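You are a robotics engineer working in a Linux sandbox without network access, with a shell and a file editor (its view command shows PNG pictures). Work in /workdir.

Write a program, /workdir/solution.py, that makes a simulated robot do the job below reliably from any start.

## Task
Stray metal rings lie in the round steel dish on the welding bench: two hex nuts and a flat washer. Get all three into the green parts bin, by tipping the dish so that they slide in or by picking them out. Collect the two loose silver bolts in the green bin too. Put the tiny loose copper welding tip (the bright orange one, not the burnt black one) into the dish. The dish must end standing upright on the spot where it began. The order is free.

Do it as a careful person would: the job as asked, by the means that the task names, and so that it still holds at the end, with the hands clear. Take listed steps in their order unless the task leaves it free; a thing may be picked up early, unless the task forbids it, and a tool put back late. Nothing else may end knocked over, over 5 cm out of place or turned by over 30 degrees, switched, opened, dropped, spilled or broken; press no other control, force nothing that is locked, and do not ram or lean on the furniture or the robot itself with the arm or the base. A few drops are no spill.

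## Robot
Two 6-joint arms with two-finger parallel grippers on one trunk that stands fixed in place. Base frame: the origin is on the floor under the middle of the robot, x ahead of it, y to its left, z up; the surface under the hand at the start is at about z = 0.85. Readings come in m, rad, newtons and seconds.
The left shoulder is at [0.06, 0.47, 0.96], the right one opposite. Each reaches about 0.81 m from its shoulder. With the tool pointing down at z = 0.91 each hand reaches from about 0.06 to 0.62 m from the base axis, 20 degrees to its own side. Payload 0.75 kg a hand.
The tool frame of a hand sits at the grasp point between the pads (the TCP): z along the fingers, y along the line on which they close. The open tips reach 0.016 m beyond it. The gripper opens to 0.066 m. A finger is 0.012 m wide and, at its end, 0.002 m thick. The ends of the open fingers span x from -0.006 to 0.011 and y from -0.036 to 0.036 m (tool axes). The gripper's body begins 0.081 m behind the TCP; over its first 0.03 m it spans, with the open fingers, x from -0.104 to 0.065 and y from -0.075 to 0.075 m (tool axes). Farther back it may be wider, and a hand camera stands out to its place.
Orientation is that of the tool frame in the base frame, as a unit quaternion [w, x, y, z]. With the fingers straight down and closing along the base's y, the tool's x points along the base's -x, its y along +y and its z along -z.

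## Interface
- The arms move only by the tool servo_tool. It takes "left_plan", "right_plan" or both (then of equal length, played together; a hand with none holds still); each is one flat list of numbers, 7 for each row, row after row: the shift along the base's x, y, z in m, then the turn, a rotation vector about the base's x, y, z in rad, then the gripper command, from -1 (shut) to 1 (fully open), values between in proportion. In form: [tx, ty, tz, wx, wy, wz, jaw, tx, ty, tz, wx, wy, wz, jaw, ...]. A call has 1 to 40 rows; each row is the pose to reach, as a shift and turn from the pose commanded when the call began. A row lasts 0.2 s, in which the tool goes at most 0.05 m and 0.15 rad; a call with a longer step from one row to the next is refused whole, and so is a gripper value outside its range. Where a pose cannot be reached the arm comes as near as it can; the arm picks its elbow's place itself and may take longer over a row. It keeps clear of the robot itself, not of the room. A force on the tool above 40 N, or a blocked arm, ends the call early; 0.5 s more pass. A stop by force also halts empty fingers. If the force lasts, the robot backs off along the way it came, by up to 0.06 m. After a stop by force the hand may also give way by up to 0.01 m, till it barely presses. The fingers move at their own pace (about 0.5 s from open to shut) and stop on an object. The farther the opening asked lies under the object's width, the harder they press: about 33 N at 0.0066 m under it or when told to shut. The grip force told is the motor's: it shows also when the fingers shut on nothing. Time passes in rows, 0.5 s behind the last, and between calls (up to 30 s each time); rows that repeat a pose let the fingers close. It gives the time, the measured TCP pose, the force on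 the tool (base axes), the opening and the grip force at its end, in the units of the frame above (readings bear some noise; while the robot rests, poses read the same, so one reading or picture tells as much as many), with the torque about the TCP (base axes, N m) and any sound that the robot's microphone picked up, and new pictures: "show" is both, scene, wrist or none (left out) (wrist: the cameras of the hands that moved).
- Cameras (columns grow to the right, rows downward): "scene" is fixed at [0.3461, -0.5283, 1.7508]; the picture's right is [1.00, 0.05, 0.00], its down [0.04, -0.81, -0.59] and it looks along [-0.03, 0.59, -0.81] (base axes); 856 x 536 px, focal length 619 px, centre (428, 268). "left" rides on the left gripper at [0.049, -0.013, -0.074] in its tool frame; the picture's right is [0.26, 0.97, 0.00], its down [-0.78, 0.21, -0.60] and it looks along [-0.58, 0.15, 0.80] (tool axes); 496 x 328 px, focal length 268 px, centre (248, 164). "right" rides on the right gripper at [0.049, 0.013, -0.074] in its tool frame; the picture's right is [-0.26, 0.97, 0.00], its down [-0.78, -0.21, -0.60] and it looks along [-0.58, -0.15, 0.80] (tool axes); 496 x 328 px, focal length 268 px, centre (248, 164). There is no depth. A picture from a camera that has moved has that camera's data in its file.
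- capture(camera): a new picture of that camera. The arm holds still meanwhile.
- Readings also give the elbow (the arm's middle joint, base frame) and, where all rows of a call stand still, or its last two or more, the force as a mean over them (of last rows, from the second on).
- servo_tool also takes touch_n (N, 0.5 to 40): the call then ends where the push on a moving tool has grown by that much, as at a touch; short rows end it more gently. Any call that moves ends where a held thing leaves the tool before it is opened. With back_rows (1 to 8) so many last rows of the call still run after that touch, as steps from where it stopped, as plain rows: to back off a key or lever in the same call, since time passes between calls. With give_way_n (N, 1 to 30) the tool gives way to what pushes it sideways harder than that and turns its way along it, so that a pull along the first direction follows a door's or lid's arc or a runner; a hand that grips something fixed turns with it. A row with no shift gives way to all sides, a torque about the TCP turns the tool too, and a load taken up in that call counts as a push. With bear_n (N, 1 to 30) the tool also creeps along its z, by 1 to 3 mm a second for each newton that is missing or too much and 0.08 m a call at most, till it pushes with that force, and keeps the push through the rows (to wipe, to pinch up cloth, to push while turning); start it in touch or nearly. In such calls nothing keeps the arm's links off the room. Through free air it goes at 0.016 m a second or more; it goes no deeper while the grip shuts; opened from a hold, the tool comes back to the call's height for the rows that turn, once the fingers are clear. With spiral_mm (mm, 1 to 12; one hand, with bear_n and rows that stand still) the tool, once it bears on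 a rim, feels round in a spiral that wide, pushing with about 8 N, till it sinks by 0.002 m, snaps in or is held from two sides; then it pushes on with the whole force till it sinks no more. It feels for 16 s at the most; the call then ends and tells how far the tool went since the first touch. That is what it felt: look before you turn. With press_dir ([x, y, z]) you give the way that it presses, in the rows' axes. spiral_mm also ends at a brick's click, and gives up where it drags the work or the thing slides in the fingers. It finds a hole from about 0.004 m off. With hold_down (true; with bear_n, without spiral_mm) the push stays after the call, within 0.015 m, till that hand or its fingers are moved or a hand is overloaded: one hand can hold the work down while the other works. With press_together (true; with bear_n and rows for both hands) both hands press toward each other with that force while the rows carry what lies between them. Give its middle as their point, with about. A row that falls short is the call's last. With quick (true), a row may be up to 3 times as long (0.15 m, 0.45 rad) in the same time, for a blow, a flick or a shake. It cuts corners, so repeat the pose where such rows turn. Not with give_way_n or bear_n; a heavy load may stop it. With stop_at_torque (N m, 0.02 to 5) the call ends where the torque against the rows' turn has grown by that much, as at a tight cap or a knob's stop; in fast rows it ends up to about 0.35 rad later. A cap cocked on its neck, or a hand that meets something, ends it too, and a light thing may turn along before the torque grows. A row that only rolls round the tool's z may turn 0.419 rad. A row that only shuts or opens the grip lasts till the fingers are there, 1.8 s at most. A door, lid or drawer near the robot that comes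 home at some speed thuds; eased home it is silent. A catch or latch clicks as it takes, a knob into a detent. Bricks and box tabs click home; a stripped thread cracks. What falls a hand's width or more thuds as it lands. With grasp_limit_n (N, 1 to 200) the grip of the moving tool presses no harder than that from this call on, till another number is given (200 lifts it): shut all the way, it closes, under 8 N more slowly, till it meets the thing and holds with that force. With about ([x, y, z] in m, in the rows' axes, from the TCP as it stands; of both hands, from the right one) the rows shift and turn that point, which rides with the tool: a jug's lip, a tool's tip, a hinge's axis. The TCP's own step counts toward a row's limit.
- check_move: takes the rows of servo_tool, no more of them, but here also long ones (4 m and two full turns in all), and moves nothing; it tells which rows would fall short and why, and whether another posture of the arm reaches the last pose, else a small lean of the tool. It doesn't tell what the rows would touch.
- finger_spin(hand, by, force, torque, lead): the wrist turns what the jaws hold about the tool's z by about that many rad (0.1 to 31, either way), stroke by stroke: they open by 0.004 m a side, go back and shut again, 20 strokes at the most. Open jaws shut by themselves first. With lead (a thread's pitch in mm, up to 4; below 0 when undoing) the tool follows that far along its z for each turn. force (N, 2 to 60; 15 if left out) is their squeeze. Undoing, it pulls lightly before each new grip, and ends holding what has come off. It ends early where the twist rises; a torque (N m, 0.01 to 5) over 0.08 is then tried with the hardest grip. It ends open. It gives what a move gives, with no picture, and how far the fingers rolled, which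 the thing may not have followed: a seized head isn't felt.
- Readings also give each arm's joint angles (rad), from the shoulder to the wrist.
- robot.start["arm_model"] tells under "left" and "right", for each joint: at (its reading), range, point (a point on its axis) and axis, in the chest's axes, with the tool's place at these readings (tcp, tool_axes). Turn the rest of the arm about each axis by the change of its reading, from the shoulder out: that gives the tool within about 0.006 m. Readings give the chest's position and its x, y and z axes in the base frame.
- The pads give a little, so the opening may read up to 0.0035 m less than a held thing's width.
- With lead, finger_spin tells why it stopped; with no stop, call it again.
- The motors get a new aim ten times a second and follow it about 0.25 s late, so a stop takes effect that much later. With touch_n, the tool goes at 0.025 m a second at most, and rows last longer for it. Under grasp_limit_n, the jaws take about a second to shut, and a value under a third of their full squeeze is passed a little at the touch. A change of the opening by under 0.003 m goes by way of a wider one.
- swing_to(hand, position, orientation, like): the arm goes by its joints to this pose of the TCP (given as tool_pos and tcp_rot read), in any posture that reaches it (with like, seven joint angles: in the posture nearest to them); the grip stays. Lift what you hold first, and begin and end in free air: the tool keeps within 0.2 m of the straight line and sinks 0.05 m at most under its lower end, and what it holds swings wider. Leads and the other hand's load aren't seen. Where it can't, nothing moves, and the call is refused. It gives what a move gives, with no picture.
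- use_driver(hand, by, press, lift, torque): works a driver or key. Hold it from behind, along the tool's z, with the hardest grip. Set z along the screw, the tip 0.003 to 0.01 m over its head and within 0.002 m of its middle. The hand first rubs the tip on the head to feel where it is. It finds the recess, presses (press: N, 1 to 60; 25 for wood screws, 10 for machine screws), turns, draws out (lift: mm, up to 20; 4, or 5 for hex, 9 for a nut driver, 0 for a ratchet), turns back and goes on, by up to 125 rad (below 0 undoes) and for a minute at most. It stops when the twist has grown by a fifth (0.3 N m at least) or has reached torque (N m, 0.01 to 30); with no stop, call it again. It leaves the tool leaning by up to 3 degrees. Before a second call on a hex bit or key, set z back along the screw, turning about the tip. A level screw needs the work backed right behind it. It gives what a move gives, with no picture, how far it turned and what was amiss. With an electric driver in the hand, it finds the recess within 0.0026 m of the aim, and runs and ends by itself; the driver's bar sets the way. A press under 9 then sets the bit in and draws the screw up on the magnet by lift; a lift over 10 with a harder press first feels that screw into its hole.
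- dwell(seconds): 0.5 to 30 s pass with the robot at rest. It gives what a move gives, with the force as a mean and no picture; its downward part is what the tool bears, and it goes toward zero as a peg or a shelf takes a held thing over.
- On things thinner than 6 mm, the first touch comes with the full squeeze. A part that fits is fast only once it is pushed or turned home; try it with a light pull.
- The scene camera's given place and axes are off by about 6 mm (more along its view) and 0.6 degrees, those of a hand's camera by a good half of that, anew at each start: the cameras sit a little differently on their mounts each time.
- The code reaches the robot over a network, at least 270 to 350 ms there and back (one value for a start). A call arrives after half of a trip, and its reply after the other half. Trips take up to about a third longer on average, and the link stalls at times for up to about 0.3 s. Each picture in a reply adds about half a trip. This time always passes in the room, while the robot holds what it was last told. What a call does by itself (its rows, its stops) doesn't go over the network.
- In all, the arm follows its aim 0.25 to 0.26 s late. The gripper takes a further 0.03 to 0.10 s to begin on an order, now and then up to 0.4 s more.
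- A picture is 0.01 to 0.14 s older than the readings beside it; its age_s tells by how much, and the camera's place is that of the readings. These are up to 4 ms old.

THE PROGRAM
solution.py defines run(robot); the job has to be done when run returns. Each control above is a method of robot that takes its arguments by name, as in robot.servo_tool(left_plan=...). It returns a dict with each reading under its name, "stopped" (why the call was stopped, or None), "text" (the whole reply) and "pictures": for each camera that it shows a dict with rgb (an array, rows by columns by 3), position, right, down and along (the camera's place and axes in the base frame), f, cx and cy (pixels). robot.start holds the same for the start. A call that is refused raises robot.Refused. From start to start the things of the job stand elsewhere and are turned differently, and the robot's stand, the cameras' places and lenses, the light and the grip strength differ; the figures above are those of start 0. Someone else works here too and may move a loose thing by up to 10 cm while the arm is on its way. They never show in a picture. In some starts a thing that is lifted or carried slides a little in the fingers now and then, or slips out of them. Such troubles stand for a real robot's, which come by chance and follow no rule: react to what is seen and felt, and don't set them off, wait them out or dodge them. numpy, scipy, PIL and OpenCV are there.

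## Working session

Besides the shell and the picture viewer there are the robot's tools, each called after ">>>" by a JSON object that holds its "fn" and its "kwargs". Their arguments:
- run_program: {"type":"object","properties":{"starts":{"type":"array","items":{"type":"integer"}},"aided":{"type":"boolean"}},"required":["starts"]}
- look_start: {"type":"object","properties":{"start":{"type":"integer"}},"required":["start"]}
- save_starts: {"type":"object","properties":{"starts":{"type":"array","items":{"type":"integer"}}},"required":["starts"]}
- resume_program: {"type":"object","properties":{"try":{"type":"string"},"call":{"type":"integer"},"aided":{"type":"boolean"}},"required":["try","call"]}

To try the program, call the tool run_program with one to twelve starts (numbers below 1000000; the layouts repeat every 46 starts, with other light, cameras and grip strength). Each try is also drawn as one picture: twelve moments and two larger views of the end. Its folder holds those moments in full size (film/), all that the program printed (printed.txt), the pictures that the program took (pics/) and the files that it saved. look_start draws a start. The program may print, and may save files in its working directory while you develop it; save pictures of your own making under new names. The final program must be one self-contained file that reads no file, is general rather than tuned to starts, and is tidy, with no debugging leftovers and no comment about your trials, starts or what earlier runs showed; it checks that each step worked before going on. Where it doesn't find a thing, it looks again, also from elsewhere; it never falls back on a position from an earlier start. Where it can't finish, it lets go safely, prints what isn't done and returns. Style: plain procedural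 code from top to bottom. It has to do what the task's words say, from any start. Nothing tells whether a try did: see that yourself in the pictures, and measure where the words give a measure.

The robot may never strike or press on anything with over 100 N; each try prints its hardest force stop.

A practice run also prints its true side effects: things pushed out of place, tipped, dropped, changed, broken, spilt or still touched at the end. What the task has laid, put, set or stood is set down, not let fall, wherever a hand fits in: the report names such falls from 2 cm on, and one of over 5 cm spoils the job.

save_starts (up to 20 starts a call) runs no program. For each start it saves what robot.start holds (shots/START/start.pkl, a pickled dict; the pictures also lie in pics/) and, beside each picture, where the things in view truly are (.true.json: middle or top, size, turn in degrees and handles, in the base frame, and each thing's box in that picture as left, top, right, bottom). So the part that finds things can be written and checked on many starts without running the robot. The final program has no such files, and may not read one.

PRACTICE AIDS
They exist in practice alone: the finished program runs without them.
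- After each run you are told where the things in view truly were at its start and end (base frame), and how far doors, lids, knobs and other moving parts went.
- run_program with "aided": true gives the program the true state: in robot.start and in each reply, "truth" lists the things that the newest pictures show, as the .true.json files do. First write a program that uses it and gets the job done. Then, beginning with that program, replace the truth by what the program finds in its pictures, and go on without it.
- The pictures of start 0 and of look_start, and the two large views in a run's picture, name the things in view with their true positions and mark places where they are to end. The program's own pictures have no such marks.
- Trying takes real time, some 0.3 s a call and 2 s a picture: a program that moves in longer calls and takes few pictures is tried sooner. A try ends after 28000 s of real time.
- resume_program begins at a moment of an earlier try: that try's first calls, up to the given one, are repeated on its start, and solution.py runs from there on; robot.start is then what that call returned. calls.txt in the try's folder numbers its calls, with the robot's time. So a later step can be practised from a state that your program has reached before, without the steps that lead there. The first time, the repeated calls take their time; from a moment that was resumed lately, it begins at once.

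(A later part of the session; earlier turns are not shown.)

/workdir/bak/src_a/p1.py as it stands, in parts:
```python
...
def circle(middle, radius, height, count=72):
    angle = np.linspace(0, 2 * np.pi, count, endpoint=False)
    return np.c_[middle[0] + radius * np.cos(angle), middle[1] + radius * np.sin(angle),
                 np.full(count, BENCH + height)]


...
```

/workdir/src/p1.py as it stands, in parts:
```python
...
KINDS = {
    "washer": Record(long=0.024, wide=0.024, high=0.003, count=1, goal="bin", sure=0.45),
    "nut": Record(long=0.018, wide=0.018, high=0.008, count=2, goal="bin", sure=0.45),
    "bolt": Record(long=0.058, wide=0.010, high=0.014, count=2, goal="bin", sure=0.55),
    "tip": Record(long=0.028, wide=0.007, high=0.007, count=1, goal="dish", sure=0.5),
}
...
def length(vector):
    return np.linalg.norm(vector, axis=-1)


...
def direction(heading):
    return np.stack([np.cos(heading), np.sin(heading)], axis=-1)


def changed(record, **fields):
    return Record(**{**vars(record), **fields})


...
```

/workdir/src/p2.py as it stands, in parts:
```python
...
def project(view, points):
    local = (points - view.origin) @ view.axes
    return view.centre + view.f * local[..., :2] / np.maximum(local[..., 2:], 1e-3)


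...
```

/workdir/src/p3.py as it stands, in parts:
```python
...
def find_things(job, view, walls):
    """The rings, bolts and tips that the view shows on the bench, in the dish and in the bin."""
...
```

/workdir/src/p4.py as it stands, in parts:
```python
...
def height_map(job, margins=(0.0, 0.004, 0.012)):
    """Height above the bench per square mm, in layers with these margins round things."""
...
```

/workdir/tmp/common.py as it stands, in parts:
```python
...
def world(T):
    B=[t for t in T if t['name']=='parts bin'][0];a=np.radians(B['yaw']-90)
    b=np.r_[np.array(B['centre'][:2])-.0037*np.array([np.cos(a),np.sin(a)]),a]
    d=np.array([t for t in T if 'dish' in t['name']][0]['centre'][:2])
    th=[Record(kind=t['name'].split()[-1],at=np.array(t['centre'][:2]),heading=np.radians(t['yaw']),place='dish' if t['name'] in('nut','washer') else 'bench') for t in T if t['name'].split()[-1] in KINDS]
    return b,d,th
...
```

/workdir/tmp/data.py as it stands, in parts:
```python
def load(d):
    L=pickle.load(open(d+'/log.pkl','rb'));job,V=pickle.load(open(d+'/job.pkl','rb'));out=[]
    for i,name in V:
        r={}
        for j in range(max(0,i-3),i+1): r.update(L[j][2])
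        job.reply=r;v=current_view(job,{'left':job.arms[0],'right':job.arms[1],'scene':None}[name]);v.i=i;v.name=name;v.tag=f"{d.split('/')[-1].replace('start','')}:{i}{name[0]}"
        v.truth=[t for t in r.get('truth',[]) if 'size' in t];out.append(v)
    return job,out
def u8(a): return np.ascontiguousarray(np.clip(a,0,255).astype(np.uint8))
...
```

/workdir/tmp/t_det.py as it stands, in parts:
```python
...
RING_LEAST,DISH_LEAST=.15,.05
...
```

```bash
cd /workdir; cat src/p5.py src/p6.py
```

```text
# ---------------------------------------------------------------- moving

def send(job, arm, aims, **options):
    """Command these joint aims in turn, in rows as long as the robot allows."""
    steps = [arm.aim]
    for aim in aims:
        positions, axes = forward(arm, np.linspace(steps[-1], aim, 21))
        turns = Rotation.from_matrix(axes[1:] @ np.swapaxes(axes[:-1], 1, 2)).magnitude()
        rows = 20 * max(length(np.diff(positions, axis=0)).max() / 0.04, turns.max() / 0.14)
        steps += list(np.linspace(steps[-1], aim, int(rows) + 2)[1:])
    for first in range(1, len(steps), 21):
        part = np.array(steps[first:first + 21])
        position, axes = forward(arm, arm.aim)
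        positions, all_axes = forward(arm, part)
        plan = np.c_[positions - position, Rotation.from_matrix(all_axes @ axes.T).as_rotvec(),
                     np.full(len(part), 2 * arm.gap / OPEN - 1)]
        try:
            job.reply = job.robot.servo_tool(**{arm.name + "_plan": plan.ravel().tolist()}, **options)
        except job.robot.Refused as refusal:
            raise Setback(f"a move was refused: {refusal}") from refusal
        arm.aim = part[-1]
        if job.reply["stopped"] or "out of reach" in job.reply["text"]:
            arm.aim = read_joints(job.reply, arm)
            raise Setback(job.reply["stopped"] or f"the {arm.name} arm fell short")


def move(job, arm, path):
    """Go through these joint angles, leading each joint by what weight and friction will take."""
    aims = []
    for before, joints in zip([true_joints(job, arm), *path], path):
        arm.rising = np.where(np.abs(joints - before) > 0.003, joints > before, arm.rising)
        position, axes = forward(arm, joints)
        lead = FRICTION_LEAD[arm.rising, range(6)]
        lead[1] += SHOULDER_LEAD[arm.rising[1]] * length((position - 0.12 * axes[:, 2] - arm.shoulder)[:2])
        aims.append(joints - arm.offset + lead)
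    send(job, arm, aims + aims[-1:])
    note('   move', arm.name, len(path), 'miss', ((tool_pose(job, arm)[0] - position)*1e3).round(1), 'lag', ((arm.aim - read_joints(job.reply, arm))*1e3).round(), arm.rising, job.reply[arm.name+'_wrist_force'], job.reply[arm.name+'_finger_gap']) #DEV
    if arm.load and not holding(job, arm):
        raise Setback(f"the {arm.load.kind} slipped out")
    if length(tool_pose(job, arm)[0] - position) > 0.025:
        raise Setback(f"the {arm.name} arm is held back")


def anchor(job, arm):
    """Command the present aim outright, since rows only shift it and a stop resets it."""
    position, axes = forward(arm, arm.aim)
    with suppress(job.robot.Refused):
        job.reply = job.robot.swing_to(hand=arm.name, position=position.tolist(),
                                       orientation=np.roll(Rotation.from_matrix(axes).as_quat(), 1).tolist(),
                                       like=job.reply[arm.name + "_joint angles"])


def holding(job, arm):
    return finger_gap(job, arm) > 0.001


def grip(job, arm, gap):
    arm.gap = min(gap, OPEN)
    send(job, arm, [arm.aim] * 3)


def line(arm, start, end, axes):
    """Joint angles along a straight way, the last at its end."""
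    positions = np.linspace(start, end, int(length(end - start) / 0.02) + 2)[1:]
    return np.clip(inverse(arm, positions, axes), *(JOINT_RANGE + [[-0.03], [0.03]]))


def creep(job, arm, shift):
    """Shift the tool a little without turning shoulder or elbow back, where friction would swallow it."""
    positions, axes = forward(arm, true_joints(job, arm) + 0.001 * np.eye(7, 6, -1))
    turns = Rotation.from_matrix(axes[1:] @ axes[0].T).as_rotvec()
    effects = np.c_[positions[1:] - positions[0], 0.05 * turns].T / 0.001
    bias = (2 * arm.rising - 1) * [0, 0.08, 0.08, 0, 0, 0]
    step = lsq_linear(effects, np.r_[shift, 0, 0, 0], (bias - 0.08, bias + 0.08), method="bvls").x
    send(job, arm, [arm.aim + step] * 2)


def touch_down(job, arm, position, axes, depth):
    """Come straight down to the pose, till the tool is stopped or that much deeper; return its height over it."""
    move(job, arm, line(arm, position + 0.031 * UP, position + 0.01 * UP, axes))
    miss, pressed = tool_pose(job, arm)[0] - position, 0
    for _ in range(14):
        if miss[2] < -depth or pressed > 0.0025 + np.clip(2 * miss[2], 0, 0.007):
            break
        step, before = np.clip(miss[2] / 2, 0.002, 0.006), miss
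        creep(job, arm, np.r_[-miss[:2] * (pressed == 0), -step])
        miss = tool_pose(job, arm)[0] - position
        shortfall = miss[2] - before[2] + step
        pressed = pressed + shortfall if shortfall > 0.4 * step else 0
        note('   creep', (miss*1e3).round(1), round(pressed*1e3, 1), job.reply[arm.name+'_wrist_force']) #DEV
    note('TOUCH', depth, (miss*1e3).round(1), round(pressed*1e3, 1), 'rot', np.degrees(Rotation.from_matrix(axes.T @ tool_pose(job, arm)[1]).as_rotvec()).round(1)) #DEV
    return miss[2]


def cross(job, arm, position, axes, gap):
    """Rise clear of everything, even if it has been shifted, cross to over the pose, and return the way down."""
    heights, points = height_map(job, [0.11]), hand_points(gap, arm.load)
    start, start_axes = tool_pose(job, arm)
    for top in BENCH + np.arange(0.06, 0.33, 0.015):
        up = line(arm, start, np.maximum(start, [-1, -1, top]), start_axes)
        down = line(arm, position, np.maximum(position, [-1, -1, top]), axes)[::-1]
        across = forward(arm, np.linspace(up[-1], down[0], 60))
        if sinking(heights, arm, *across, points).max() < -0.018:
            break
    arm.parked = False
    note('travel', arm.name, position.round(3), 'top', round(top, 3), 't', job.reply['time']) #DEV
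    if top > start[2]:
        move(job, arm, up)
    anchor(job, arm)
    arm.gap = gap
    move(job, arm, down[:1])
    return [*down[1:], inverse(arm, position, axes)] if top > position[2] else []


def make_way(job, arm=None):
    """Park every arm but this one."""
    for other in job.arms:
        if other is not arm and not other.parked:
            cross(job, other, other.shoulder + PARK, DOWN, other.gap)
            other.parked = True


def reach(job, arm, position, axes, gap):
    """Bring the hand to the pose from above."""
    make_way(job, arm)
    arm.tried.append(inverse(arm, position, axes))
    way_down = cross(job, arm, position, axes, gap)
    if way_down:
        check_bin(job)
        anchor(job, arm)
        move(job, arm, way_down)


def look(job, arm=None):
    """A new view from that hand, or from the scene camera."""
    if arm:
        send(job, arm, [arm.aim], show="wrist")
    else:
        job.reply = {**job.reply, **job.robot.capture(camera="scene")}
    return current_view(job, arm)


def check_bin(job):
    """If the bin's outline is no longer where it was, find the bin anew and break off."""
    if job.bin is None:
        return
    view = look(job)
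    misses = np.abs(sample(green_distance(view), project(view, from_bin(job.bin, bin_outline(view, job.bin)))))
    note('BINCHECK', len(misses), (misses > 6).sum()) #DEV
    if (misses > 6).sum() > 8 + len(misses) / 4:
        found = find_bin(look_at(job))
        job.bin = job.bin if found is None else found
        raise Setback("the bin has been moved")


def look_at(job, spot=None, distance=NEAR, height=0.01, arms=None):
    """A new view of that spot from the hand that sees it best; with no spot, from the scene camera."""
    if spot is None:
        make_way(job)
        return look(job)
    heights, point = height_map(job), np.r_[spot, BENCH + height]
    plan = min((plan_view(heights, arm, point, distance) for arm in arms or job.arms), key=lambda each: each.cost)
    note('VIEW', plan.arm.name, spot, distance, round(plan.cost, 2)) #DEV
    if plan.cost >= FAULT:
        raise Setback("no hand can look there")
    reach(job, plan.arm, *plan.pose, OPEN)
    return look(job, plan.arm)


# ---------------------------------------------------------------- keeping track of things

def same(thing, other):
    return thing.kind == other.kind and apart(thing, other) < 0.013


def without(job, thing):
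    return changed(job, things=[other for other in job.things if not same(other, thing)])


def at_goal(thing):
    return thing.place == KINDS[thing.kind].goal


def astray(things, kind):
    """Those things of that kind that are not at their goal, the surest first."""
    return sorted((thing for thing in things if thing.kind == kind and not at_goal(thing)),
                  key=lambda thing: -thing.score)


def notice(job, view):
    """Bring the places of dish, bin and loose things up to date, and return the things in view."""
    dish = find_dish(view)
    if dish is not None and (0 if view.arm else 0.02) < length(dish - job.dish) < 0.12:
        job.dish = dish
    pose = None if view.arm else find_bin(view)
    if pose is not None and length(pose[:2] - job.bin[:2]) > 0.01:
        job.bin = pose
    walls = height_map(changed(job, things=[]))
    seen = [thing for thing in find_things(job, view, walls)
            if thing.score > KINDS[thing.kind].sure or any(same(thing, old) for old in job.things)]

    def outdated(old):
        plain = length(top_of(old) - view.origin) < 1.3 * NEAR and in_sight(view, walls, top_of(old))
        return any(same(thing, old) for thing in seen) or (plain and not at_goal(old))

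    job.things = seen + [old for old in job.things if not outdated(old)]
    note('SEEN', view.arm and view.arm.name, 'dish', dish, '; '.join(f"{t.kind} {t.place} {t.at.round(3)} {t.score:.2f}" for t in seen)) #DEV
    return seen


def survey(job, spot=None, distance=NEAR):
    """The things that a look at that spot shows; none if the look fails."""
    try:
        return notice(job, look_at(job, spot, distance))
    except Setback as setback:
        print("No view:", setback); note('SETBACK', setback)
        return []


def find_vessel(job, finder, name):
    """Look from the scene camera, then from the hands, until the finder sees the bin or the dish."""
    for spot in (None, None, *SWEEP):
        with suppress(Setback):
            found = finder(look_at(job, spot, FAR, BIN_HEIGHT))
            if found is not None:
                return found
    raise Setback(f"the {name} is nowhere to be seen")


def calibrate(job, tolerance):
    """Find bin and dish, and by the bin the errors of the scene camera and of all joint readings."""
    job.bin = find_vessel(job, find_bin, "green bin")
    job.dish = find_vessel(job, find_dish, "dish")
    views = [look_at(job, job.bin[:2], FAR, BIN_HEIGHT / 2, [arm]) for arm in job.arms for _ in range(4)]
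    scene = look_at(job)
    fits = [fit_calibration(job, [scene, *views], job.bin + [0, 0, flip]) for flip in (0, np.pi)]
    miss, values = min(fits, key=lambda fit: fit[0])
    note('calib', [round(float(f[0]), 2) for f in fits], values[:3], np.degrees(values[9:]).round(1)) #DEV
    if miss > tolerance:
        raise Setback("the views of the bin do not agree")
    job.bin, job.scene_error, job.arms[0].offset, job.arms[1].offset = np.split(values, [3, 9, 15])
    scene = located(scene, job.scene_error)
    job.home = find_dish(scene)
    for view in [scene] + [located(view, view.arm.offset) for view in views]:
        notice(job, view)


def hunt(job, kind, spots, distance):
    """Inspect what seems to be astray, and these spots while any is missing, until a hand sees one."""
    spots = list(spots)
    for _ in range(len(spots) + 8):
        leads = astray(job.things, kind)
        if not leads and (job.placed[kind] >= KINDS[kind].count or not spots):
            break
        spot = leads[0].at if leads else spots.pop(0)
        for thing in astray(survey(job, spot, NEAR if leads else distance), kind):
            if length(thing.at - spot) < 0.06:
                return thing
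        if leads:
            job.things = without(job, leads[0]).things
    return None


def recount(job, kind):
    """Look into the goal for things of that kind that have not been counted, as after a slip."""
    for _ in range(3):
        if job.placed[kind] < KINDS[kind].count:
            seen = survey(job, job.dish if KINDS[kind].goal == "dish" else job.bin[:2])
            job.placed[kind] = max(job.placed[kind], sum(thing.kind == kind and at_goal(thing) for thing in seen))


def locate(job, kind):
    """A fresh close measure of a thing of that kind that is not at its goal, or None."""
    likely = job.trails[kind][:3] + [job.dish] * 2 * (kind in RING_EDGES)
    thing = hunt(job, kind, likely * 2, NEAR)
    if thing is None:
        recount(job, kind)
        round_bin = from_bin(job.bin, corners((-0.13, -0.11, 0), (0.13, 0.11, 0))[::2])[:, :2]
        thing = hunt(job, kind, [*round_bin, *SWEEP], 1.3 * NEAR)
    return thing


# ---------------------------------------------------------------- the job

def pick(job, thing, grasp):
    """Close in on the thing by sight and pinch it."""
    arm, (position, axes) = grasp.arm, pinch_pose(thing, grasp.values, grasp.opening)
    reach(job, arm, position - STAND_OFF * axes[:, 2], axes, grasp.opening)
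    for closer in (True, False):
        known, seen = job.things, astray(notice(job, look(job, arm)), thing.kind)
        matches = [new for new in seen if same(new, thing)]
        if matches:
            thing.at = matches[0].at
        elif any(not any(same(new, old) for old in known) for new in seen):
            raise Setback(f"the {thing.kind} is not where it was")
        if pinch_cost(height_map(without(job, thing)), arm, thing, grasp.values[None], grasp.opening)[0] > FAULT + 0.5:
            raise Setback(f"the {thing.kind} needs another grasp")
        position, _ = pinch_pose(thing, grasp.values, grasp.opening)
        if closer:
            move(job, arm, line(arm, tool_pose(job, arm)[0], position - STAND_OFF / 2 * axes[:, 2], axes))
    if touch_down(job, arm, position, axes, 0.012) > 0.008:
        raise Setback(f"the fingers do not get down to the {thing.kind}")
    _TRUTH(job, arm) #DEV
    for _ in range(3):
        with suppress(Setback):
            grip(job, arm, 0)
            break
    note('GAP', thing.kind, finger_gap(job, arm)) #DEV
    if not KINDS[thing.kind].wide - 0.004 < finger_gap(job, arm) < grasp.span + 0.003:
        grip(job, arm, grasp.opening)
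        raise Setback(f"the fingers missed the {thing.kind}")
    arm.load = grasp


def put(job, arm, release):
    """Carry the load to the release and let it go there."""
    if release.cost >= FAULT:
        raise Setback(f"this hand finds no room on the {release.place} floor")
    reach(job, arm, release.position + 0.03 * UP, release.axes, 0)
    if touch_down(job, arm, release.position, release.axes, 0) > 0.012:
        raise Setback(f"the {arm.load.kind} cannot be set down in the {release.place}")
    _TRUTH(job, arm) #DEV
    thing = laid(arm.load, release)
    job.things.append(thing)
    job.placed[thing.kind] += at_goal(thing)
    let_go(job, arm)


def let_go(job, arm):
    arm.load, gap = None, finger_gap(job, arm) + RELEASE_PLAY
    for _ in range(3):
        with suppress(Setback):
            grip(job, arm, gap)
            break


def transfer(job, thing):
    """Take the thing to its goal, or a stage toward it; leave a trail where it may have got lost."""
    trails = job.trails[thing.kind]
    trails.insert(0, thing.at)
    try:
        grasp, release = plan_transfer(without(job, thing), thing)
        note('PLAN', thing.kind, thing.at, grasp.arm.name, np.degrees(grasp.values[:3]).round(), round(grasp.values[3], 3), grasp.opening, round(grasp.cost, 2), release.place, release.at, np.degrees(release.angles).round(), round(release.fall, 3), round(release.cost, 2)) #DEV
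        pick(job, thing, grasp)
    finally:
        job.things = without(job, thing).things
    for place in (None, KINDS[thing.kind].goal, "bench", "bench"):
        try:
            put(job, grasp.arm, plan_release(job, height_map(job), grasp, place) if place else release)
            trails.pop(0)
            return
        except Setback as setback:
            print("Carrying was broken off:", setback); note('SETBACK', setback)
            if not holding(job, grasp.arm):
                break
    trails[0] = tool_pose(job, grasp.arm)[0][:2]
    let_go(job, grasp.arm)


def clear(job, kind):
    """Bring all things of that kind to their goal; tell whether any was tackled."""
    tackled, placed = False, None
    for _ in range(10):
        if placed != job.placed[kind]:
            placed = job.placed[kind]
            for arm in job.arms:
                arm.tried.clear()
        thing = locate(job, kind)
        if thing is None:
            break
        tackled = True
        try:
            transfer(job, thing)
            survey(job)
        except Setback as setback:
            print("Trying again:", setback); note('SETBACK', setback)
    return tackled


def work(job):
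    for tolerance in (1.3, 1.7, 2.5):
        with suppress(Setback):
            calibrate(job, tolerance)
            break
    else:
        raise Setback("the bin and the dish could not be measured")
    for _ in range(3):
        if not any([clear(job, kind) for kind in KINDS]):
            break
        job.placed["tip"] = 0
        recount(job, "tip")
    survey(job, job.bin[:2]); survey(job, job.bin[:2]) #DEV
    dish = find_dish(look_at(job))
    if job.home is not None and (dish is None or length(dish - job.home) > 0.02):
        print("Not done: the dish is not seen standing where it began.")


def run(robot):
    start = robot.start
    job = Record(robot=robot, reply=start, arms=[make_arm(start, name) for name in ("left", "right")],
                 gains={name: white_balance(picture) for name, picture in start["pictures"].items()},
                 scene_error=np.zeros(6), bin=None, dish=None, home=None, things=[],
                 placed=dict.fromkeys(KINDS, 0), trails={kind: [] for kind in KINDS})
    _JOB.append(job) #DEV
    for arm in job.arms:
        arm.mount = fit_mount(arm, [start])
    try:
        work(job)
    except Setback as setback:
        print("Stopped:", setback)
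        with suppress(Setback):
            make_way(job)
    for kind, size in KINDS.items():
        if job.placed[kind] < size.count:
            print(f"Not done: {size.count - job.placed[kind]} {kind} not known to be in the {size.goal}.")
```

```bash
cd /workdir; cat tmp/dev.sh; cat tmp/rec.py; cat tmp/rep.py; cat tmp/show.py; ls runs; grep -n "0.21[0-9] *0.3[89]\|0.22 *0.3[89]" runs/011*3/printed.txt | head -20
```

```text
cd /workdir; cat src/p1.py src/p2.py src/p3.py src/p4.py src/p5.py src/p6.py tmp/rec.py > solution.py; python -c "import solution"

import pickle, traceback, zlib, time as _time
np.set_printoptions(suppress=True, linewidth=200, precision=4)
_LOG = []
_NOTES = []
_JOB = []
_VIEWS = []
_cv = current_view
def current_view(job, arm):
    _VIEWS.append((len(_LOG) - 1, arm.name if arm else 'scene')); return _cv(job, arm)
def note(*a): _NOTES.append(f"[{len(_LOG)-1}] " + ' '.join(str(x) for x in a))
def _TRUTH(job, arm): pass
class _Rec:
    def __init__(s, r): s.r = r; s.start = r.start; s.Refused = r.Refused; _LOG.append(('start', {}, r.start))
    def __getattr__(s, n):
        def f(**k):
            out = getattr(s.r, n)(**k); _LOG.append((n, k, out))
            extra = [x for x in out if x not in s.start and 'mean force' not in x and 'allow a turn' not in x and 'so far' not in x and x != 'taken']
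            if out['stopped'] or extra: note('   !!', n, out['stopped'], [(x, out[x]) for x in extra])
            return out
        return f
_run = run
def run(robot):
    try: _run(_Rec(robot))
    except Exception: note(traceback.format_exc()); print(traceback.format_exc()[-600:])
    finally:
        pickle.dump(_LOG, open('log.pkl', 'wb')); _JOB and pickle.dump((changed(_JOB[0], robot=None), _VIEWS), open('job.pkl', 'wb')); open('notes.txt', 'w').write('\n'.join(_NOTES) + '\n')
exec(''.join(open(f).read() for f in('src/p1.py','tmp/common.py')))
import re
for d in sorted(sum((glob.glob(a) for a in sys.argv[1:] if a!='-v'),[])):
    L=pickle.load(open(d+'/log.pkl','rb'));N=open(d+'/notes.txt').read().split('\n');ev=[];ms=[];bc=[];plan=None
    for l in N:
        m=re.match(r'\[(\d+)\]\s+(.*)',l)
        if not m:
            if l: ev.append((9999,l))
            continue
        i,t=int(m[1]),re.sub(r'\s+',' ',m[2])
        if t.startswith('move'):
            v=np.fromstring(re.search(r'miss \[(.*?)\]',t)[1],sep=' ');ms.append(length(v))
            if length(v)>13: ev.append((i,t[:110]))
        if t.startswith('BINCHECK'): bc.append(list(map(int,t.split()[1:])))
        if t.startswith('PLAN'):
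            plan=(i,t)
            if '-v' in sys.argv or float(t.split()[-1])>.3: ev.append(plan);plan=None
        if t.startswith('TOUCH'): touch=t
        if t.startswith('GAP'): touch+=' '+t
        if t.startswith('SETBACK'):
            if 'missed' in t or 'get down' in t: plan and ev.append(plan);t+=' | '+touch
            ev.append((i,t[:150]))
        if t.startswith('!!') and 'left the tool' not in t: ev.append((i,t[:100]))
        if t.startswith('Traceback'): ev.append((i,t))
    last={}
    for i,(n,k,r) in enumerate(L):
        T=[t for t in r.get('truth',[]) if 'size' in t and (t['name'].split()[-1] in KINDS or t['name'].split()[-1] in('bin','dish'))]
        held=any(L[j][2].get(a+'_grip_force',0)>15 for a in('left','right') for j in(max(i-1,0),i))
        for name in {t['name'] for t in T}:
            now=[np.array(t['centre']) for t in T if t['name']==name];old=last.setdefault(name,[]);k=name.split()[-1]
            for c in now:
                if old and min(length(c-o) for o in old)<.0025: continue
                free=[j for j,o in enumerate(old) if min(length(o-x) for x in now)>=.0025]
                if len(old)<(KINDS[k].count if k in KINDS else 1) or not free: old.append(c);continue
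                j=min(free,key=lambda j:length(old[j]-c))
                if k not in KINDS or (not held and length(c-old[j])>.012): ev.append((i,f"   truth {k} moved {((c-old[j])*1e3).round()} to {c}"))
                old[j]=c
    bc=np.array(bc or [[0,0]])
    print('==',d,'calls',len(L),'views',sum('VIEW' in l for l in N),'plans',sum('PLAN' in l for l in N),'miss',np.percentile(ms,[50,90,99]).round(1),'binchk min',bc[:,0].min(),'worst',bc[(bc[:,1]/(8+bc[:,0]/4)).argmax()],[l.split(']')[1][7:]+']' for l in N if 'calib' in l])
    for i,t in sorted(ev,key=lambda e:e[0]): print(' ',i,t)
# show.py run:idx ... : hand/scene pictures with truth (green) and detections from notes (magenta)
exec(''.join(open(f).read() for f in('src/p1.py','src/p2.py','src/p3.py','src/p4.py','tmp/common.py','tmp/data.py')))
import re
sys.path.insert(0,'tmp');from mont import mont
ims=[];C={}
for a in sys.argv[1:]:
    d,ii=a.split(':');d='runs/'+d.replace('_','_start')
    if d not in C: C[d]=load(d)
    job,V=C[d];N=open(d+'/notes.txt').read().split('\n');lo,hi=(list(map(int,ii.split('-')))*2)[:2]
    for v in V:
        if lo<=v.i<=hi and (v.arm or lo==hi):
            im=u8(v.rgb)
            for l in N:
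                if l.startswith(f'[{v.i}] SEEN'):
                    print(d[5:],l[:200])
                    for k,pl,at,sc in re.findall(r'(\w+) (bench|dish|bin) \[(.*?)\] ([\d.]+)',l):
                        if k in KINDS:
                            p=project(v,top_of(Record(kind=k,place=pl,at=np.fromstring(at,sep=' ')))).astype(int);cv2.drawMarker(im,tuple(p.tolist()),(255,0,255),0,7);cv2.putText(im,k[0]+sc,tuple((p+[8,-8]).tolist()),0,.4,(255,0,255))
            if not v.arm: im=cv2.resize(im,(496,310),interpolation=cv2.INTER_AREA)
            ims.append(label(im,v.tag))
mont(ims,'tmp/v.png',3)
003_start0
004_start6
005_start23
005_start34
005_start7
006_start34
007_start34
008_start34
009_start0
009_start14
009_start2
009_start22
009_start26
009_start7
010_start0
010_start14
010_start7
011_start1
011_start14
011_start3
011_start4
```

```bash
cd /workdir; ls runs/011*3; ls tmp; cat tmp/t_det.py; cat tmp/s_det.py
```

```text
calls.txt
film
film.png
job.pkl
log.pkl
notes.txt
pics
printed.txt
solution.py
a.py
an1.py
an2.py
an3.py
an4.py
an5.py
an6.py
an7.py
an8.py
an9.py
base.py
cal.pkl
common.py
data.py
det.pkl
dev.sh
hold.py
lag.pkl
lib.py
m0.png
m1.png
m2.png
m3.png
m4.png
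m5.png
mont.py
o1.txt
o2.txt
poses.pkl
rec.py
rep.py
s_det.py
show.py
stub.py
summ.py
t2.py
t_cal.py
t_det.py
t_plan.py
track.py
v.png
vis.py
x1.py
exec(''.join(open(f).read() for f in('src/p1.py','src/p2.py','src/p3.py','src/p4.py','tmp/common.py','tmp/data.py')))
from multiprocessing import Pool
cv2.setNumThreads(1)
for k in KINDS.values(): k.least=.15
RING_LEAST,DISH_LEAST=.15,.05
def one(d):
    job,V=load(d);R=[];D=[];t0=time.time();n=0
    dt=np.array([t for t in V[0].truth if 'dish' in t['name']][0]['centre'][:2])
    off=job.bin[:2]-world(V[0].truth)[0][:2];job.dish=dt+off;walls=height_map(changed(job,things=[]))
    for v in V:
        if v.origin[2]<.955 and v.arm and length(back_project(v,v.centre*[1,.7],0)-v.origin)<.125: continue
        if v.arm is None or (sample(v.hidden,project(v,np.r_[job.dish,.87][None]))[0]==0 and v.origin[2]>1.02):
            p=find_dish(v);D.append((v.tag,None if p is None else np.round((p-dt)*1e3),np.round(_DS,2)))
        F=find_things(job,v);used=set();n+=1
        for t in v.truth:
            k=t['name'].split()[-1]
            if k not in KINDS: continue
            at=np.array(t['centre'][:2])+off;th=Record(kind=k,at=at,place=place_of(job,at))
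            m=[f for f in F if length(f.at-at)<(.03 if k in('bolt','tip') else .02) and (f.kind==k or length(f.at-at)<.008)]
            dist=length(top_of(th)-v.origin);im=label(crop(v,at,top_of(th)[2]-.002,.04,.0008),v.tag[4:])
            if m:
                f=m[0];used.add(id(f));R.append(dict(r='hit' if f.kind==k else 'wrong',kind=k,tag=v.tag,score=f.score,parts=getattr(f,'parts',0),err=f.at-at+off,dh=(np.degrees(f.heading)-t['yaw']+180)%360-180,place=th.place,dist=dist,im=im,at=at))
            elif in_sight(v,walls,top_of(th)): R.append(dict(r='miss',kind=k,tag=v.tag,score=0,place=th.place,dist=dist,im=im))
        for f in F:
            if id(f) not in used: R.append(dict(r='false',kind=f.kind,tag=v.tag,score=f.score,parts=getattr(f,'parts',0),place=f.place,dist=length(top_of(f)-v.origin),im=label(crop(v,f.at,top_of(f)[2]-.002,.04,.0008),v.tag[4:]),at=f.at))
    print(d,n,round((time.time()-t0)/n,2),'s/view',flush=True)
    return R,D
if __name__=='__main__':
    with Pool(2) as p: out=p.map(one,sorted(sum((glob.glob(a) for a in sys.argv[1:]),[])),1)
    pickle.dump(out,open('tmp/det.pkl','wb'))
import pickle,numpy as np,cv2,sys
from mont import mont
out=pickle.load(open('tmp/det.pkl','rb'));R=sum((o[0] for o in out),[]);ims=[]
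def lab(r):
    im=r['im'].copy();cv2.putText(im,f"{r['r'][0]} {r['kind'][:3]} {r['score']:.2f} {r['dist']*100:.0f}",(1,96),0,.36,(255,60,255),1);return im
for k in('washer','nut','bolt','tip'):
    for far in(0,1):
        S=[r for r in R if r['kind']==k and (r['dist']>.6)==far and (r['place']!='bin')^('bin' in sys.argv)]
        T=sorted([r for r in S if r['r']!='false'],key=lambda r:r['score']*(r['r']=='hit'));F=sorted([r for r in S if r['r']=='false'],key=lambda r:-r['score'])
        print(k,'scene' if far else 'hand',len(T),'miss',sum(r['r']=='miss' for r in T),'wrong',sum(r['r']=='wrong' for r in T),'pct',np.percentile([r['score'] for r in T if r['r']=='hit'] or [0],[0,5,10,25,50]).round(2),'false',[round(float(r['score']),2) for r in F[:8]])
        for X,n in((T,12),(F,7)): ims+=[lab(r) for r in X[:n]]+[np.zeros((100,100,3),np.uint8)]*max(0,n-len(X))
mont(ims,'tmp/v.png',19)
print(' '.join(f"{t[4:]}{s}" for o in out for t,e,s in o[1] if t.endswith(':5s') or (e is not None and abs(e).max()>25)))
```

```bash
cd /workdir; cat tmp/data.py tmp/common.py; grep -n "SEEN" runs/011_start3/notes.txt | grep "bolt bench \[0\.2[0-9]* *0\.[34]" | cut -c1-250 | head; grep -n "SEEN" runs/01[01]*/notes.txt | wc -l
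```

```text
def load(d):
    L=pickle.load(open(d+'/log.pkl','rb'));job,V=pickle.load(open(d+'/job.pkl','rb'));out=[]
    for i,name in V:
        r={}
        for j in range(max(0,i-3),i+1): r.update(L[j][2])
        job.reply=r;v=current_view(job,{'left':job.arms[0],'right':job.arms[1],'scene':None}[name]);v.i=i;v.name=name;v.tag=f"{d.split('/')[-1].replace('start','')}:{i}{name[0]}"
        v.truth=[t for t in r.get('truth',[]) if 'size' in t];out.append(v)
    return job,out
def u8(a): return np.ascontiguousarray(np.clip(a,0,255).astype(np.uint8))
def label(im,s):
    im=u8(im);im=im if im.ndim==3 else np.dstack([im]*3).copy();cv2.putText(im,s,(1,10),0,.38,(255,255,0),1);return im
def crop(v,c,z,half=.03,res=.0005):
    g=np.mgrid[-half:half-1e-9:res,-half:half-1e-9:res];P=np.dstack([c[0]+g[1],c[1]+g[0],np.full(g[0].shape,z)])
    return cv2.remap(v.rgb,project(v,P).astype(np.float32),None,cv2.INTER_CUBIC)
import pickle,sys,json,time,glob
def truth0(s):
    T={}
    for f in glob.glob(f'shots/{s}/pics/*.true.json'):
        for x in json.load(open(f))['things']:
            if 'size' in x: T[(x['name'],tuple(x['centre']))]=x
    return list(T.values())
def world(T):
    B=[t for t in T if t['name']=='parts bin'][0];a=np.radians(B['yaw']-90)
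    b=np.r_[np.array(B['centre'][:2])-.0037*np.array([np.cos(a),np.sin(a)]),a]
    d=np.array([t for t in T if 'dish' in t['name']][0]['centre'][:2])
    th=[Record(kind=t['name'].split()[-1],at=np.array(t['centre'][:2]),heading=np.radians(t['yaw']),place='dish' if t['name'] in('nut','washer') else 'bench') for t in T if t['name'].split()[-1] in KINDS]
    return b,d,th
np.set_printoptions(suppress=True,linewidth=220,precision=3)
34:[45] SEEN None dish [ 0.4705 -0.1955] bolt bench [0.409 0.317] 0.93; tip bench [ 0.597 -0.117] 0.87; washer dish [ 0.473 -0.18 ] 0.84; bolt bench [ 0.428 -0.112] 0.69; bolt bench [0.23  0.399] 0.65; nut dish [ 0.448 -0.219] 0.58; bolt bench [0.23 
79:[83] SEEN None dish [ 0.4705 -0.1955] bolt bench [0.409 0.317] 0.93; tip bench [ 0.597 -0.117] 0.87; bolt bench [0.23  0.396] 0.67; bolt bench [0.23  0.298] 0.58; nut dish [ 0.496 -0.219] 0.58; nut dish [ 0.448 -0.219] 0.57
115:[118] SEEN None dish [ 0.4705 -0.1955] bolt bench [0.409 0.317] 0.93; tip bench [ 0.597 -0.118] 0.87; bolt bench [0.23  0.395] 0.71; bolt bench [0.23  0.271] 0.60; nut dish [ 0.448 -0.219] 0.56
150:[152] SEEN None dish [ 0.4735 -0.2015] bolt bench [0.409 0.317] 0.93; tip bench [ 0.597 -0.117] 0.87; bolt bench [0.23  0.393] 0.65
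185:[185] SEEN None dish [ 0.4735 -0.2015] tip bench [ 0.597 -0.117] 0.87; bolt bench [0.229 0.397] 0.64; bolt bench [0.23  0.283] 0.51
229:[228] SEEN None dish [ 0.4735 -0.2015] tip bench [ 0.597 -0.117] 0.87; bolt bench [0.23  0.397] 0.64; bolt bench [0.23  0.305] 0.57
233:[231] SEEN left dish None bolt bench [0.219 0.392] 0.30
300:[298] SEEN None dish [ 0.4735 -0.2015] tip dish [ 0.479 -0.201] 0.75; bolt bench [0.23  0.393] 0.69; bolt bench [0.23  0.288] 0.62
310:[306] SEEN left dish None bolt bench [0.218 0.401] 0.31
339
```

```bash
cd /workdir; cat > tmp/a.py <<'E'
exec(''.join(open(f).read() for f in('src/p1.py','src/p2.py','src/p3.py','src/p4.py','tmp/common.py','tmp/data.py')))
job,V=load('runs/011_start3')
v=[v for v in V if v.i==83][0]
im=u8(v.rgb)
for at in([.23,.396],[.23,.298]):
    p=project(v,np.r_[at,.857]).astype(int);cv2.circle(im,tuple(p.tolist()),14,(255,0,255),1)
im=cv2.resize(im,None,fx=1.8,fy=1.8,interpolation=cv2.INTER_CUBIC)
cv2.imwrite('tmp/v.png',im[...,::-1])
E
python tmp/a.py; sed -n 116,150p runs/011_start3/notes.txt | cut -c1-220
```

```text
[118] VIEW right [ 0.448 -0.219] 0.2 0.03
[118] travel right [ 0.426 -0.241  0.965] top 0.91 t 280.7
[120]    move right 1 miss [-0.1 -0.3  2.5] lag [  2.   1. -12.  -1.  -8.   2.] [1 1 0 0 0 1] [-12.0, -8.6, -1.6] 0.066
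[121] SEEN right dish [ 0.472  -0.1985] tip bench [ 0.596 -0.119] 0.81; nut dish [ 0.445 -0.219] 0.73
[121] PLAN nut [ 0.445  -0.2185] right [35. 10.  0.] 0.0 0.033 0.07 bin [0.4385 0.051 ] [ 94. -14. -13.] 0.008 0.15
[121] travel right [ 0.456 -0.211  0.939] top 0.985 t 293.7
[122]    move right 1 miss [-1.3 -1.   0.9] lag [  3. -33. -17.  -2.  -0.   5.] [1 0 0 0 1 1] [1.3, 2.1, -8.6] 0.066
[124]    move right 1 miss [ 2.1 -0.2  0.1] lag [  4.  -7. -10.   1.   7.  -4.] [1 1 0 0 1 0] [-17.6, -12.3, -5.9] 0.033
[125] BINCHECK 37 0
[127]    move right 3 miss [-0.7  0.6  2.4] lag [ 1.  1. -2.  2. -3. -1.] [1 1 1 1 0 0] [2.3, 0.3, 5.8] 0.033
[128] SEEN right dish [ 0.472  -0.2015] tip bench [ 0.595 -0.121] 0.84; nut dish [ 0.446 -0.219] 0.54
[129]    move right 2 miss [-2.9  1.2 -1.5] lag [ -2.   1. -14.   2.   7.  -3.] [1 1 1 1 0 0] [-7.5, -3.6, 1.7] 0.033
[130] SEEN right dish None tip bench [ 0.594 -0.122] 0.71; nut dish [ 0.445 -0.22 ] 0.54
[131]    move right 2 miss [-0.2 -1.5 -1.1] lag [ 0. -1. -9.  1.  4.  4.] [0 1 1 1 0 0] [2.2, 1.7, 5.7] 0.033
[132]    creep [ 0.1 -1.3  5.1] 0.0 [-2.6, -3.2, 4.9]
[133]    creep [ 0.9 -0.8  2. ] 0.0 [-0.8, -1.3, 3.9]
[134]    creep [-0.1 -0.4 -0.8] 0.0 [-4.3, -3.2, 3.2]
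[135]    creep [-0.1  0.7 -1.9] 0.9 [-2.9, -1.3, 4.7]
[136]    creep [-0.   0.8 -2.4] 2.4 [-1.5, -1.8, 6.5]
[137]    creep [ 0.4  0.9 -2.5] 4.4 [6.5, 3.4, 13.4]
[137] TOUCH 0.012 [ 0.4  0.9 -2.5] 4.4 rot [-0.   0.1 -0.1]
[138] GAP nut 0.0154
[138] travel right [0.436 0.049 0.909] top 1.045 t 321.1
[139]    move right 9 miss [-0.6 -0.2  1.6] lag [ -3.   2. -19.   1.   7.   2.] [0 1 0 1 1 0] [-19.2, -12.2, -10.0] 0.0154
[141]    move right 1 miss [-1.  -1.2  0.2] lag [  2.   9. -43.   0.  14.  -6.] [1 1 0 0 0 0] [-6.4, -12.0, -3.1] 0.0154
[142] BINCHECK 204 0
[144]    move right 7 miss [-2.5 -0.9 -2.8] lag [  2. -11.  -1.  -2. -13.   3.] [1 1 1 1 0 0] [-15.2, -21.5, -1.8] 0.0154
[145]    move right 2 miss [-1.7  0.3  1.2] lag [ 2. -6.  0. -7. -8.  9.] [1 1 1 0 0 1] [1.4, 3.7, 5.2] 0.0154
[146]    creep [-1.7 -0.   2.4] 0.0 [0.0, 2.0, 3.3]
[147]    creep [-0.1 -0.6 -1.7] 0.0 [1.2, 2.0, 4.5]
[147] TOUCH 0 [-0.1 -0.6 -1.7] 0.0 rot [-0.2  0.2 -0.2]
[148] travel right [ 0.23 -0.47  1.06] top 1.045 t 338.2
[149]    move right 9 miss [1.  0.8 1.4] lag [  3. -61.  13.  -1. -14.   3.] [1 0 0 0 1 1] [1.4, 0.0, -7.8] 0.0274
[151]    move right 1 miss [ 0.4 -1.  -0.4] lag [  1. -17.  -0.   4.   6.   8.] [0 0 1 1 1 1] [9.6, 1.9, 4.4] 0.0274
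[152] SEEN None dish [ 0.4735 -0.2015] bolt bench [0.409 0.317] 0.93; tip bench [ 0.597 -0.117] 0.87; bolt bench [0.23  0.393] 0.65
```

View /workdir/tmp/v.png

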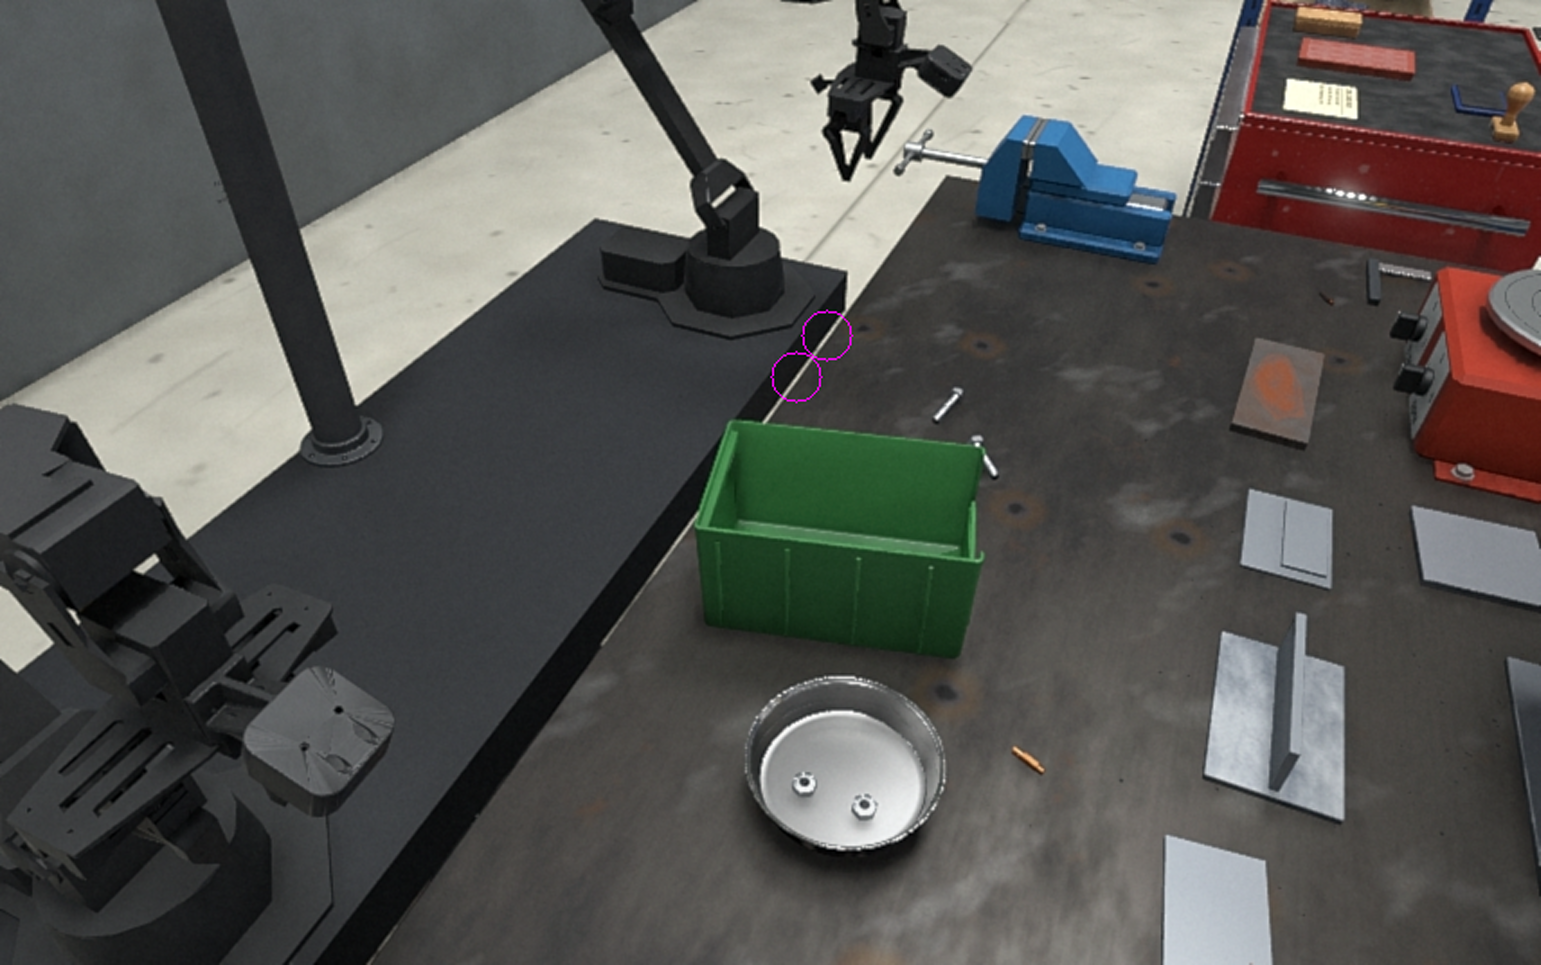

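```bash
cd /workdir; cat > tmp/dish.py <<'E'
exec(''.join(open(f).read() for f in('src/p1.py','tmp/common.py')))
import re
for d in sorted(sum((glob.glob(a) for a in sys.argv[1:]),[])):
    L=pickle.load(open(d+'/log.pkl','rb'));N=open(d+'/notes.txt').read().split('\n');last=first=None
    for i,(n,k,r) in enumerate(L):
        for t in r.get('truth',[]):
            if 'dish' in t['name'] and 'size' in t:
                c=np.array(t['centre']);first=c if first is None else first
                if last is not None and length(c-last)>.0013: print(d,i,'since',li,((c-last)*1e3).round(1),[re.sub(r'\s+',' ',l)[:100] for l in N if l.startswith(f'[{i}]')][:2])
                last=c;li=i
    print('TOTAL',d,((last-first)*1e3).round(1))
E
python tmp/dish.py 'runs/01*'
python - <<'E'
s=open('/workdir/tmp/t_det.py').read()
s=s.replace("for k in KINDS.values(): k.least=.15\nRING_LEAST,DISH_LEAST=.15,.05\n","LIKELY=.2\n").replace(",np.round(_DS,2)",",0").replace("find_things(job,v)","find_things(job,v,walls)")
s=s.replace("    for v in V:\n","    for v in V:\n        B=[t for t in v.truth if t['name']=='parts bin']\n        if B:\n            a=np.radians(B[0]['yaw']-90);job.bin=np.r_[np.array(B[0]['centre'][:2])-.0037*direction(a)+off,a];walls=height_map(changed(job,things=[]))\n")
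s=s.replace("off=job.bin[:2]-world(V[0].truth)[0][:2]","off=job.bin[:2]-world(V[-1].truth)[0][:2]")
s=s.replace("        if v.origin[2]<.955","        if v.arm is None and v.i not in S: continue\n        if v.origin[2]<.955").replace("R=[];D=[];","R=[];D=[];S={int(l[1:l.index(']')]) for l in open(d+'/notes.txt') if 'SEEN' in l};")
open('/workdir/tmp/t_det.py','w').write(s)
E
export OMP_NUM_THREADS=1 OPENBLAS_NUM_THREADS=1; python tmp/t_det.py 'runs/01*'; python tmp/s_det.py
```

```text
runs/010_start0 117 since 116 [0. 3. 0.] ['[117] GAP nut 0.0152', '[117] travel right [0.303 0.086 0.899] top 1.015 t 312.2']
runs/010_start0 177 since 176 [1. 3. 0.] ['[177] GAP nut 0.0152', '[177] travel right [0.296 0.076 0.897] top 1.03 t 456.8']
TOTAL runs/010_start0 [2. 6. 0.]
runs/010_start14 101 since 100 [ 2. -1.  0.] ['[101] GAP washer 0.0223', '[101] travel left [0.428 0.23 0.902] top 1.015 t 250.6']
TOTAL runs/010_start14 [ 2. -1.  0.]
TOTAL runs/010_start7 [ 0. -1.  0.]
runs/011_start1 62 since 61 [0. 2. 0.] ['[62] GAP washer 0.0227', '[62] travel right [0.311 0.035 0.896] top 1.03 t 180.5']
runs/011_start1 168 since 167 [5. 4. 0.] ['[168] GAP nut 0.0154', '[168] travel right [0.304 0.05 0.896] top 1.03 t 437.5']
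TOTAL runs/011_start1 [5. 6. 0.]
TOTAL runs/011_start14 [0. 0. 0.]
TOTAL runs/011_start3 [0. 0. 0.]
runs/011_start4 132 since 131 [ 1. -1.  0.] ['[132] GAP nut 0.0154', '[132] travel left [0.434 0.162 0.903] top 1.03 t 301.1']
TOTAL runs/011_start4 [ 1. -1.  0.]
runs/010_start14 40 1.62 s/view
runs/010_start0 61 2.36 s/view
runs/010_start7 43 2.04 s/view
runs/011_start14 43 1.32 s/view
runs/011_start1 67 1.52 s/view
runs/011_start3 45 1.63 s/view
runs/011_start4 40 1.74 s/view
washer hand 57 miss 12 wrong 0 pct [0.21 0.37 0.44 0.59 0.88] false [0.29, 0.29, 0.28, 0.27, 0.27, 0.27, 0.26, 0.26]
washer scene 10 miss 1 wrong 0 pct [0.67 0.67 0.67 0.69 0.72] false [0.31, 0.3, 0.22, 0.22, 0.22, 0.21, 0.21, 0.21]
nut hand 156 miss 6 wrong 1 pct [0.3  0.39 0.46 0.56 0.67] false [0.66, 0.38, 0.35, 0.35, 0.34, 0.33, 0.33, 0.32]
nut scene 47 miss 7 wrong 0 pct [0.31 0.32 0.32 0.49 0.57] false [0.28, 0.28, 0.28, 0.28, 0.28, 0.27, 0.27, 0.27]
bolt hand 90 miss 2 wrong 0 pct [0.23 0.39 0.42 0.48 0.8 ] false [0.66, 0.66, 0.59, 0.57, 0.44, 0.44, 0.44, 0.43]
bolt scene 62 miss 1 wrong 0 pct [0.29 0.32 0.48 0.89 0.93] false [0.71, 0.69, 0.67, 0.65, 0.65, 0.64, 0.64, 0.62]
tip hand 66 miss 3 wrong 0 pct [0.37 0.42 0.54 0.72 0.78] false [0.4, 0.4, 0.33, 0.32, 0.32, 0.32, 0.32, 0.31]
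tip scene 61 miss 1 wrong 0 pct [0.74 0.75 0.75 0.78 0.81] false [0.4, 0.4, 0.4, 0.4, 0.4, 0.4, 0.4, 0.3]
```

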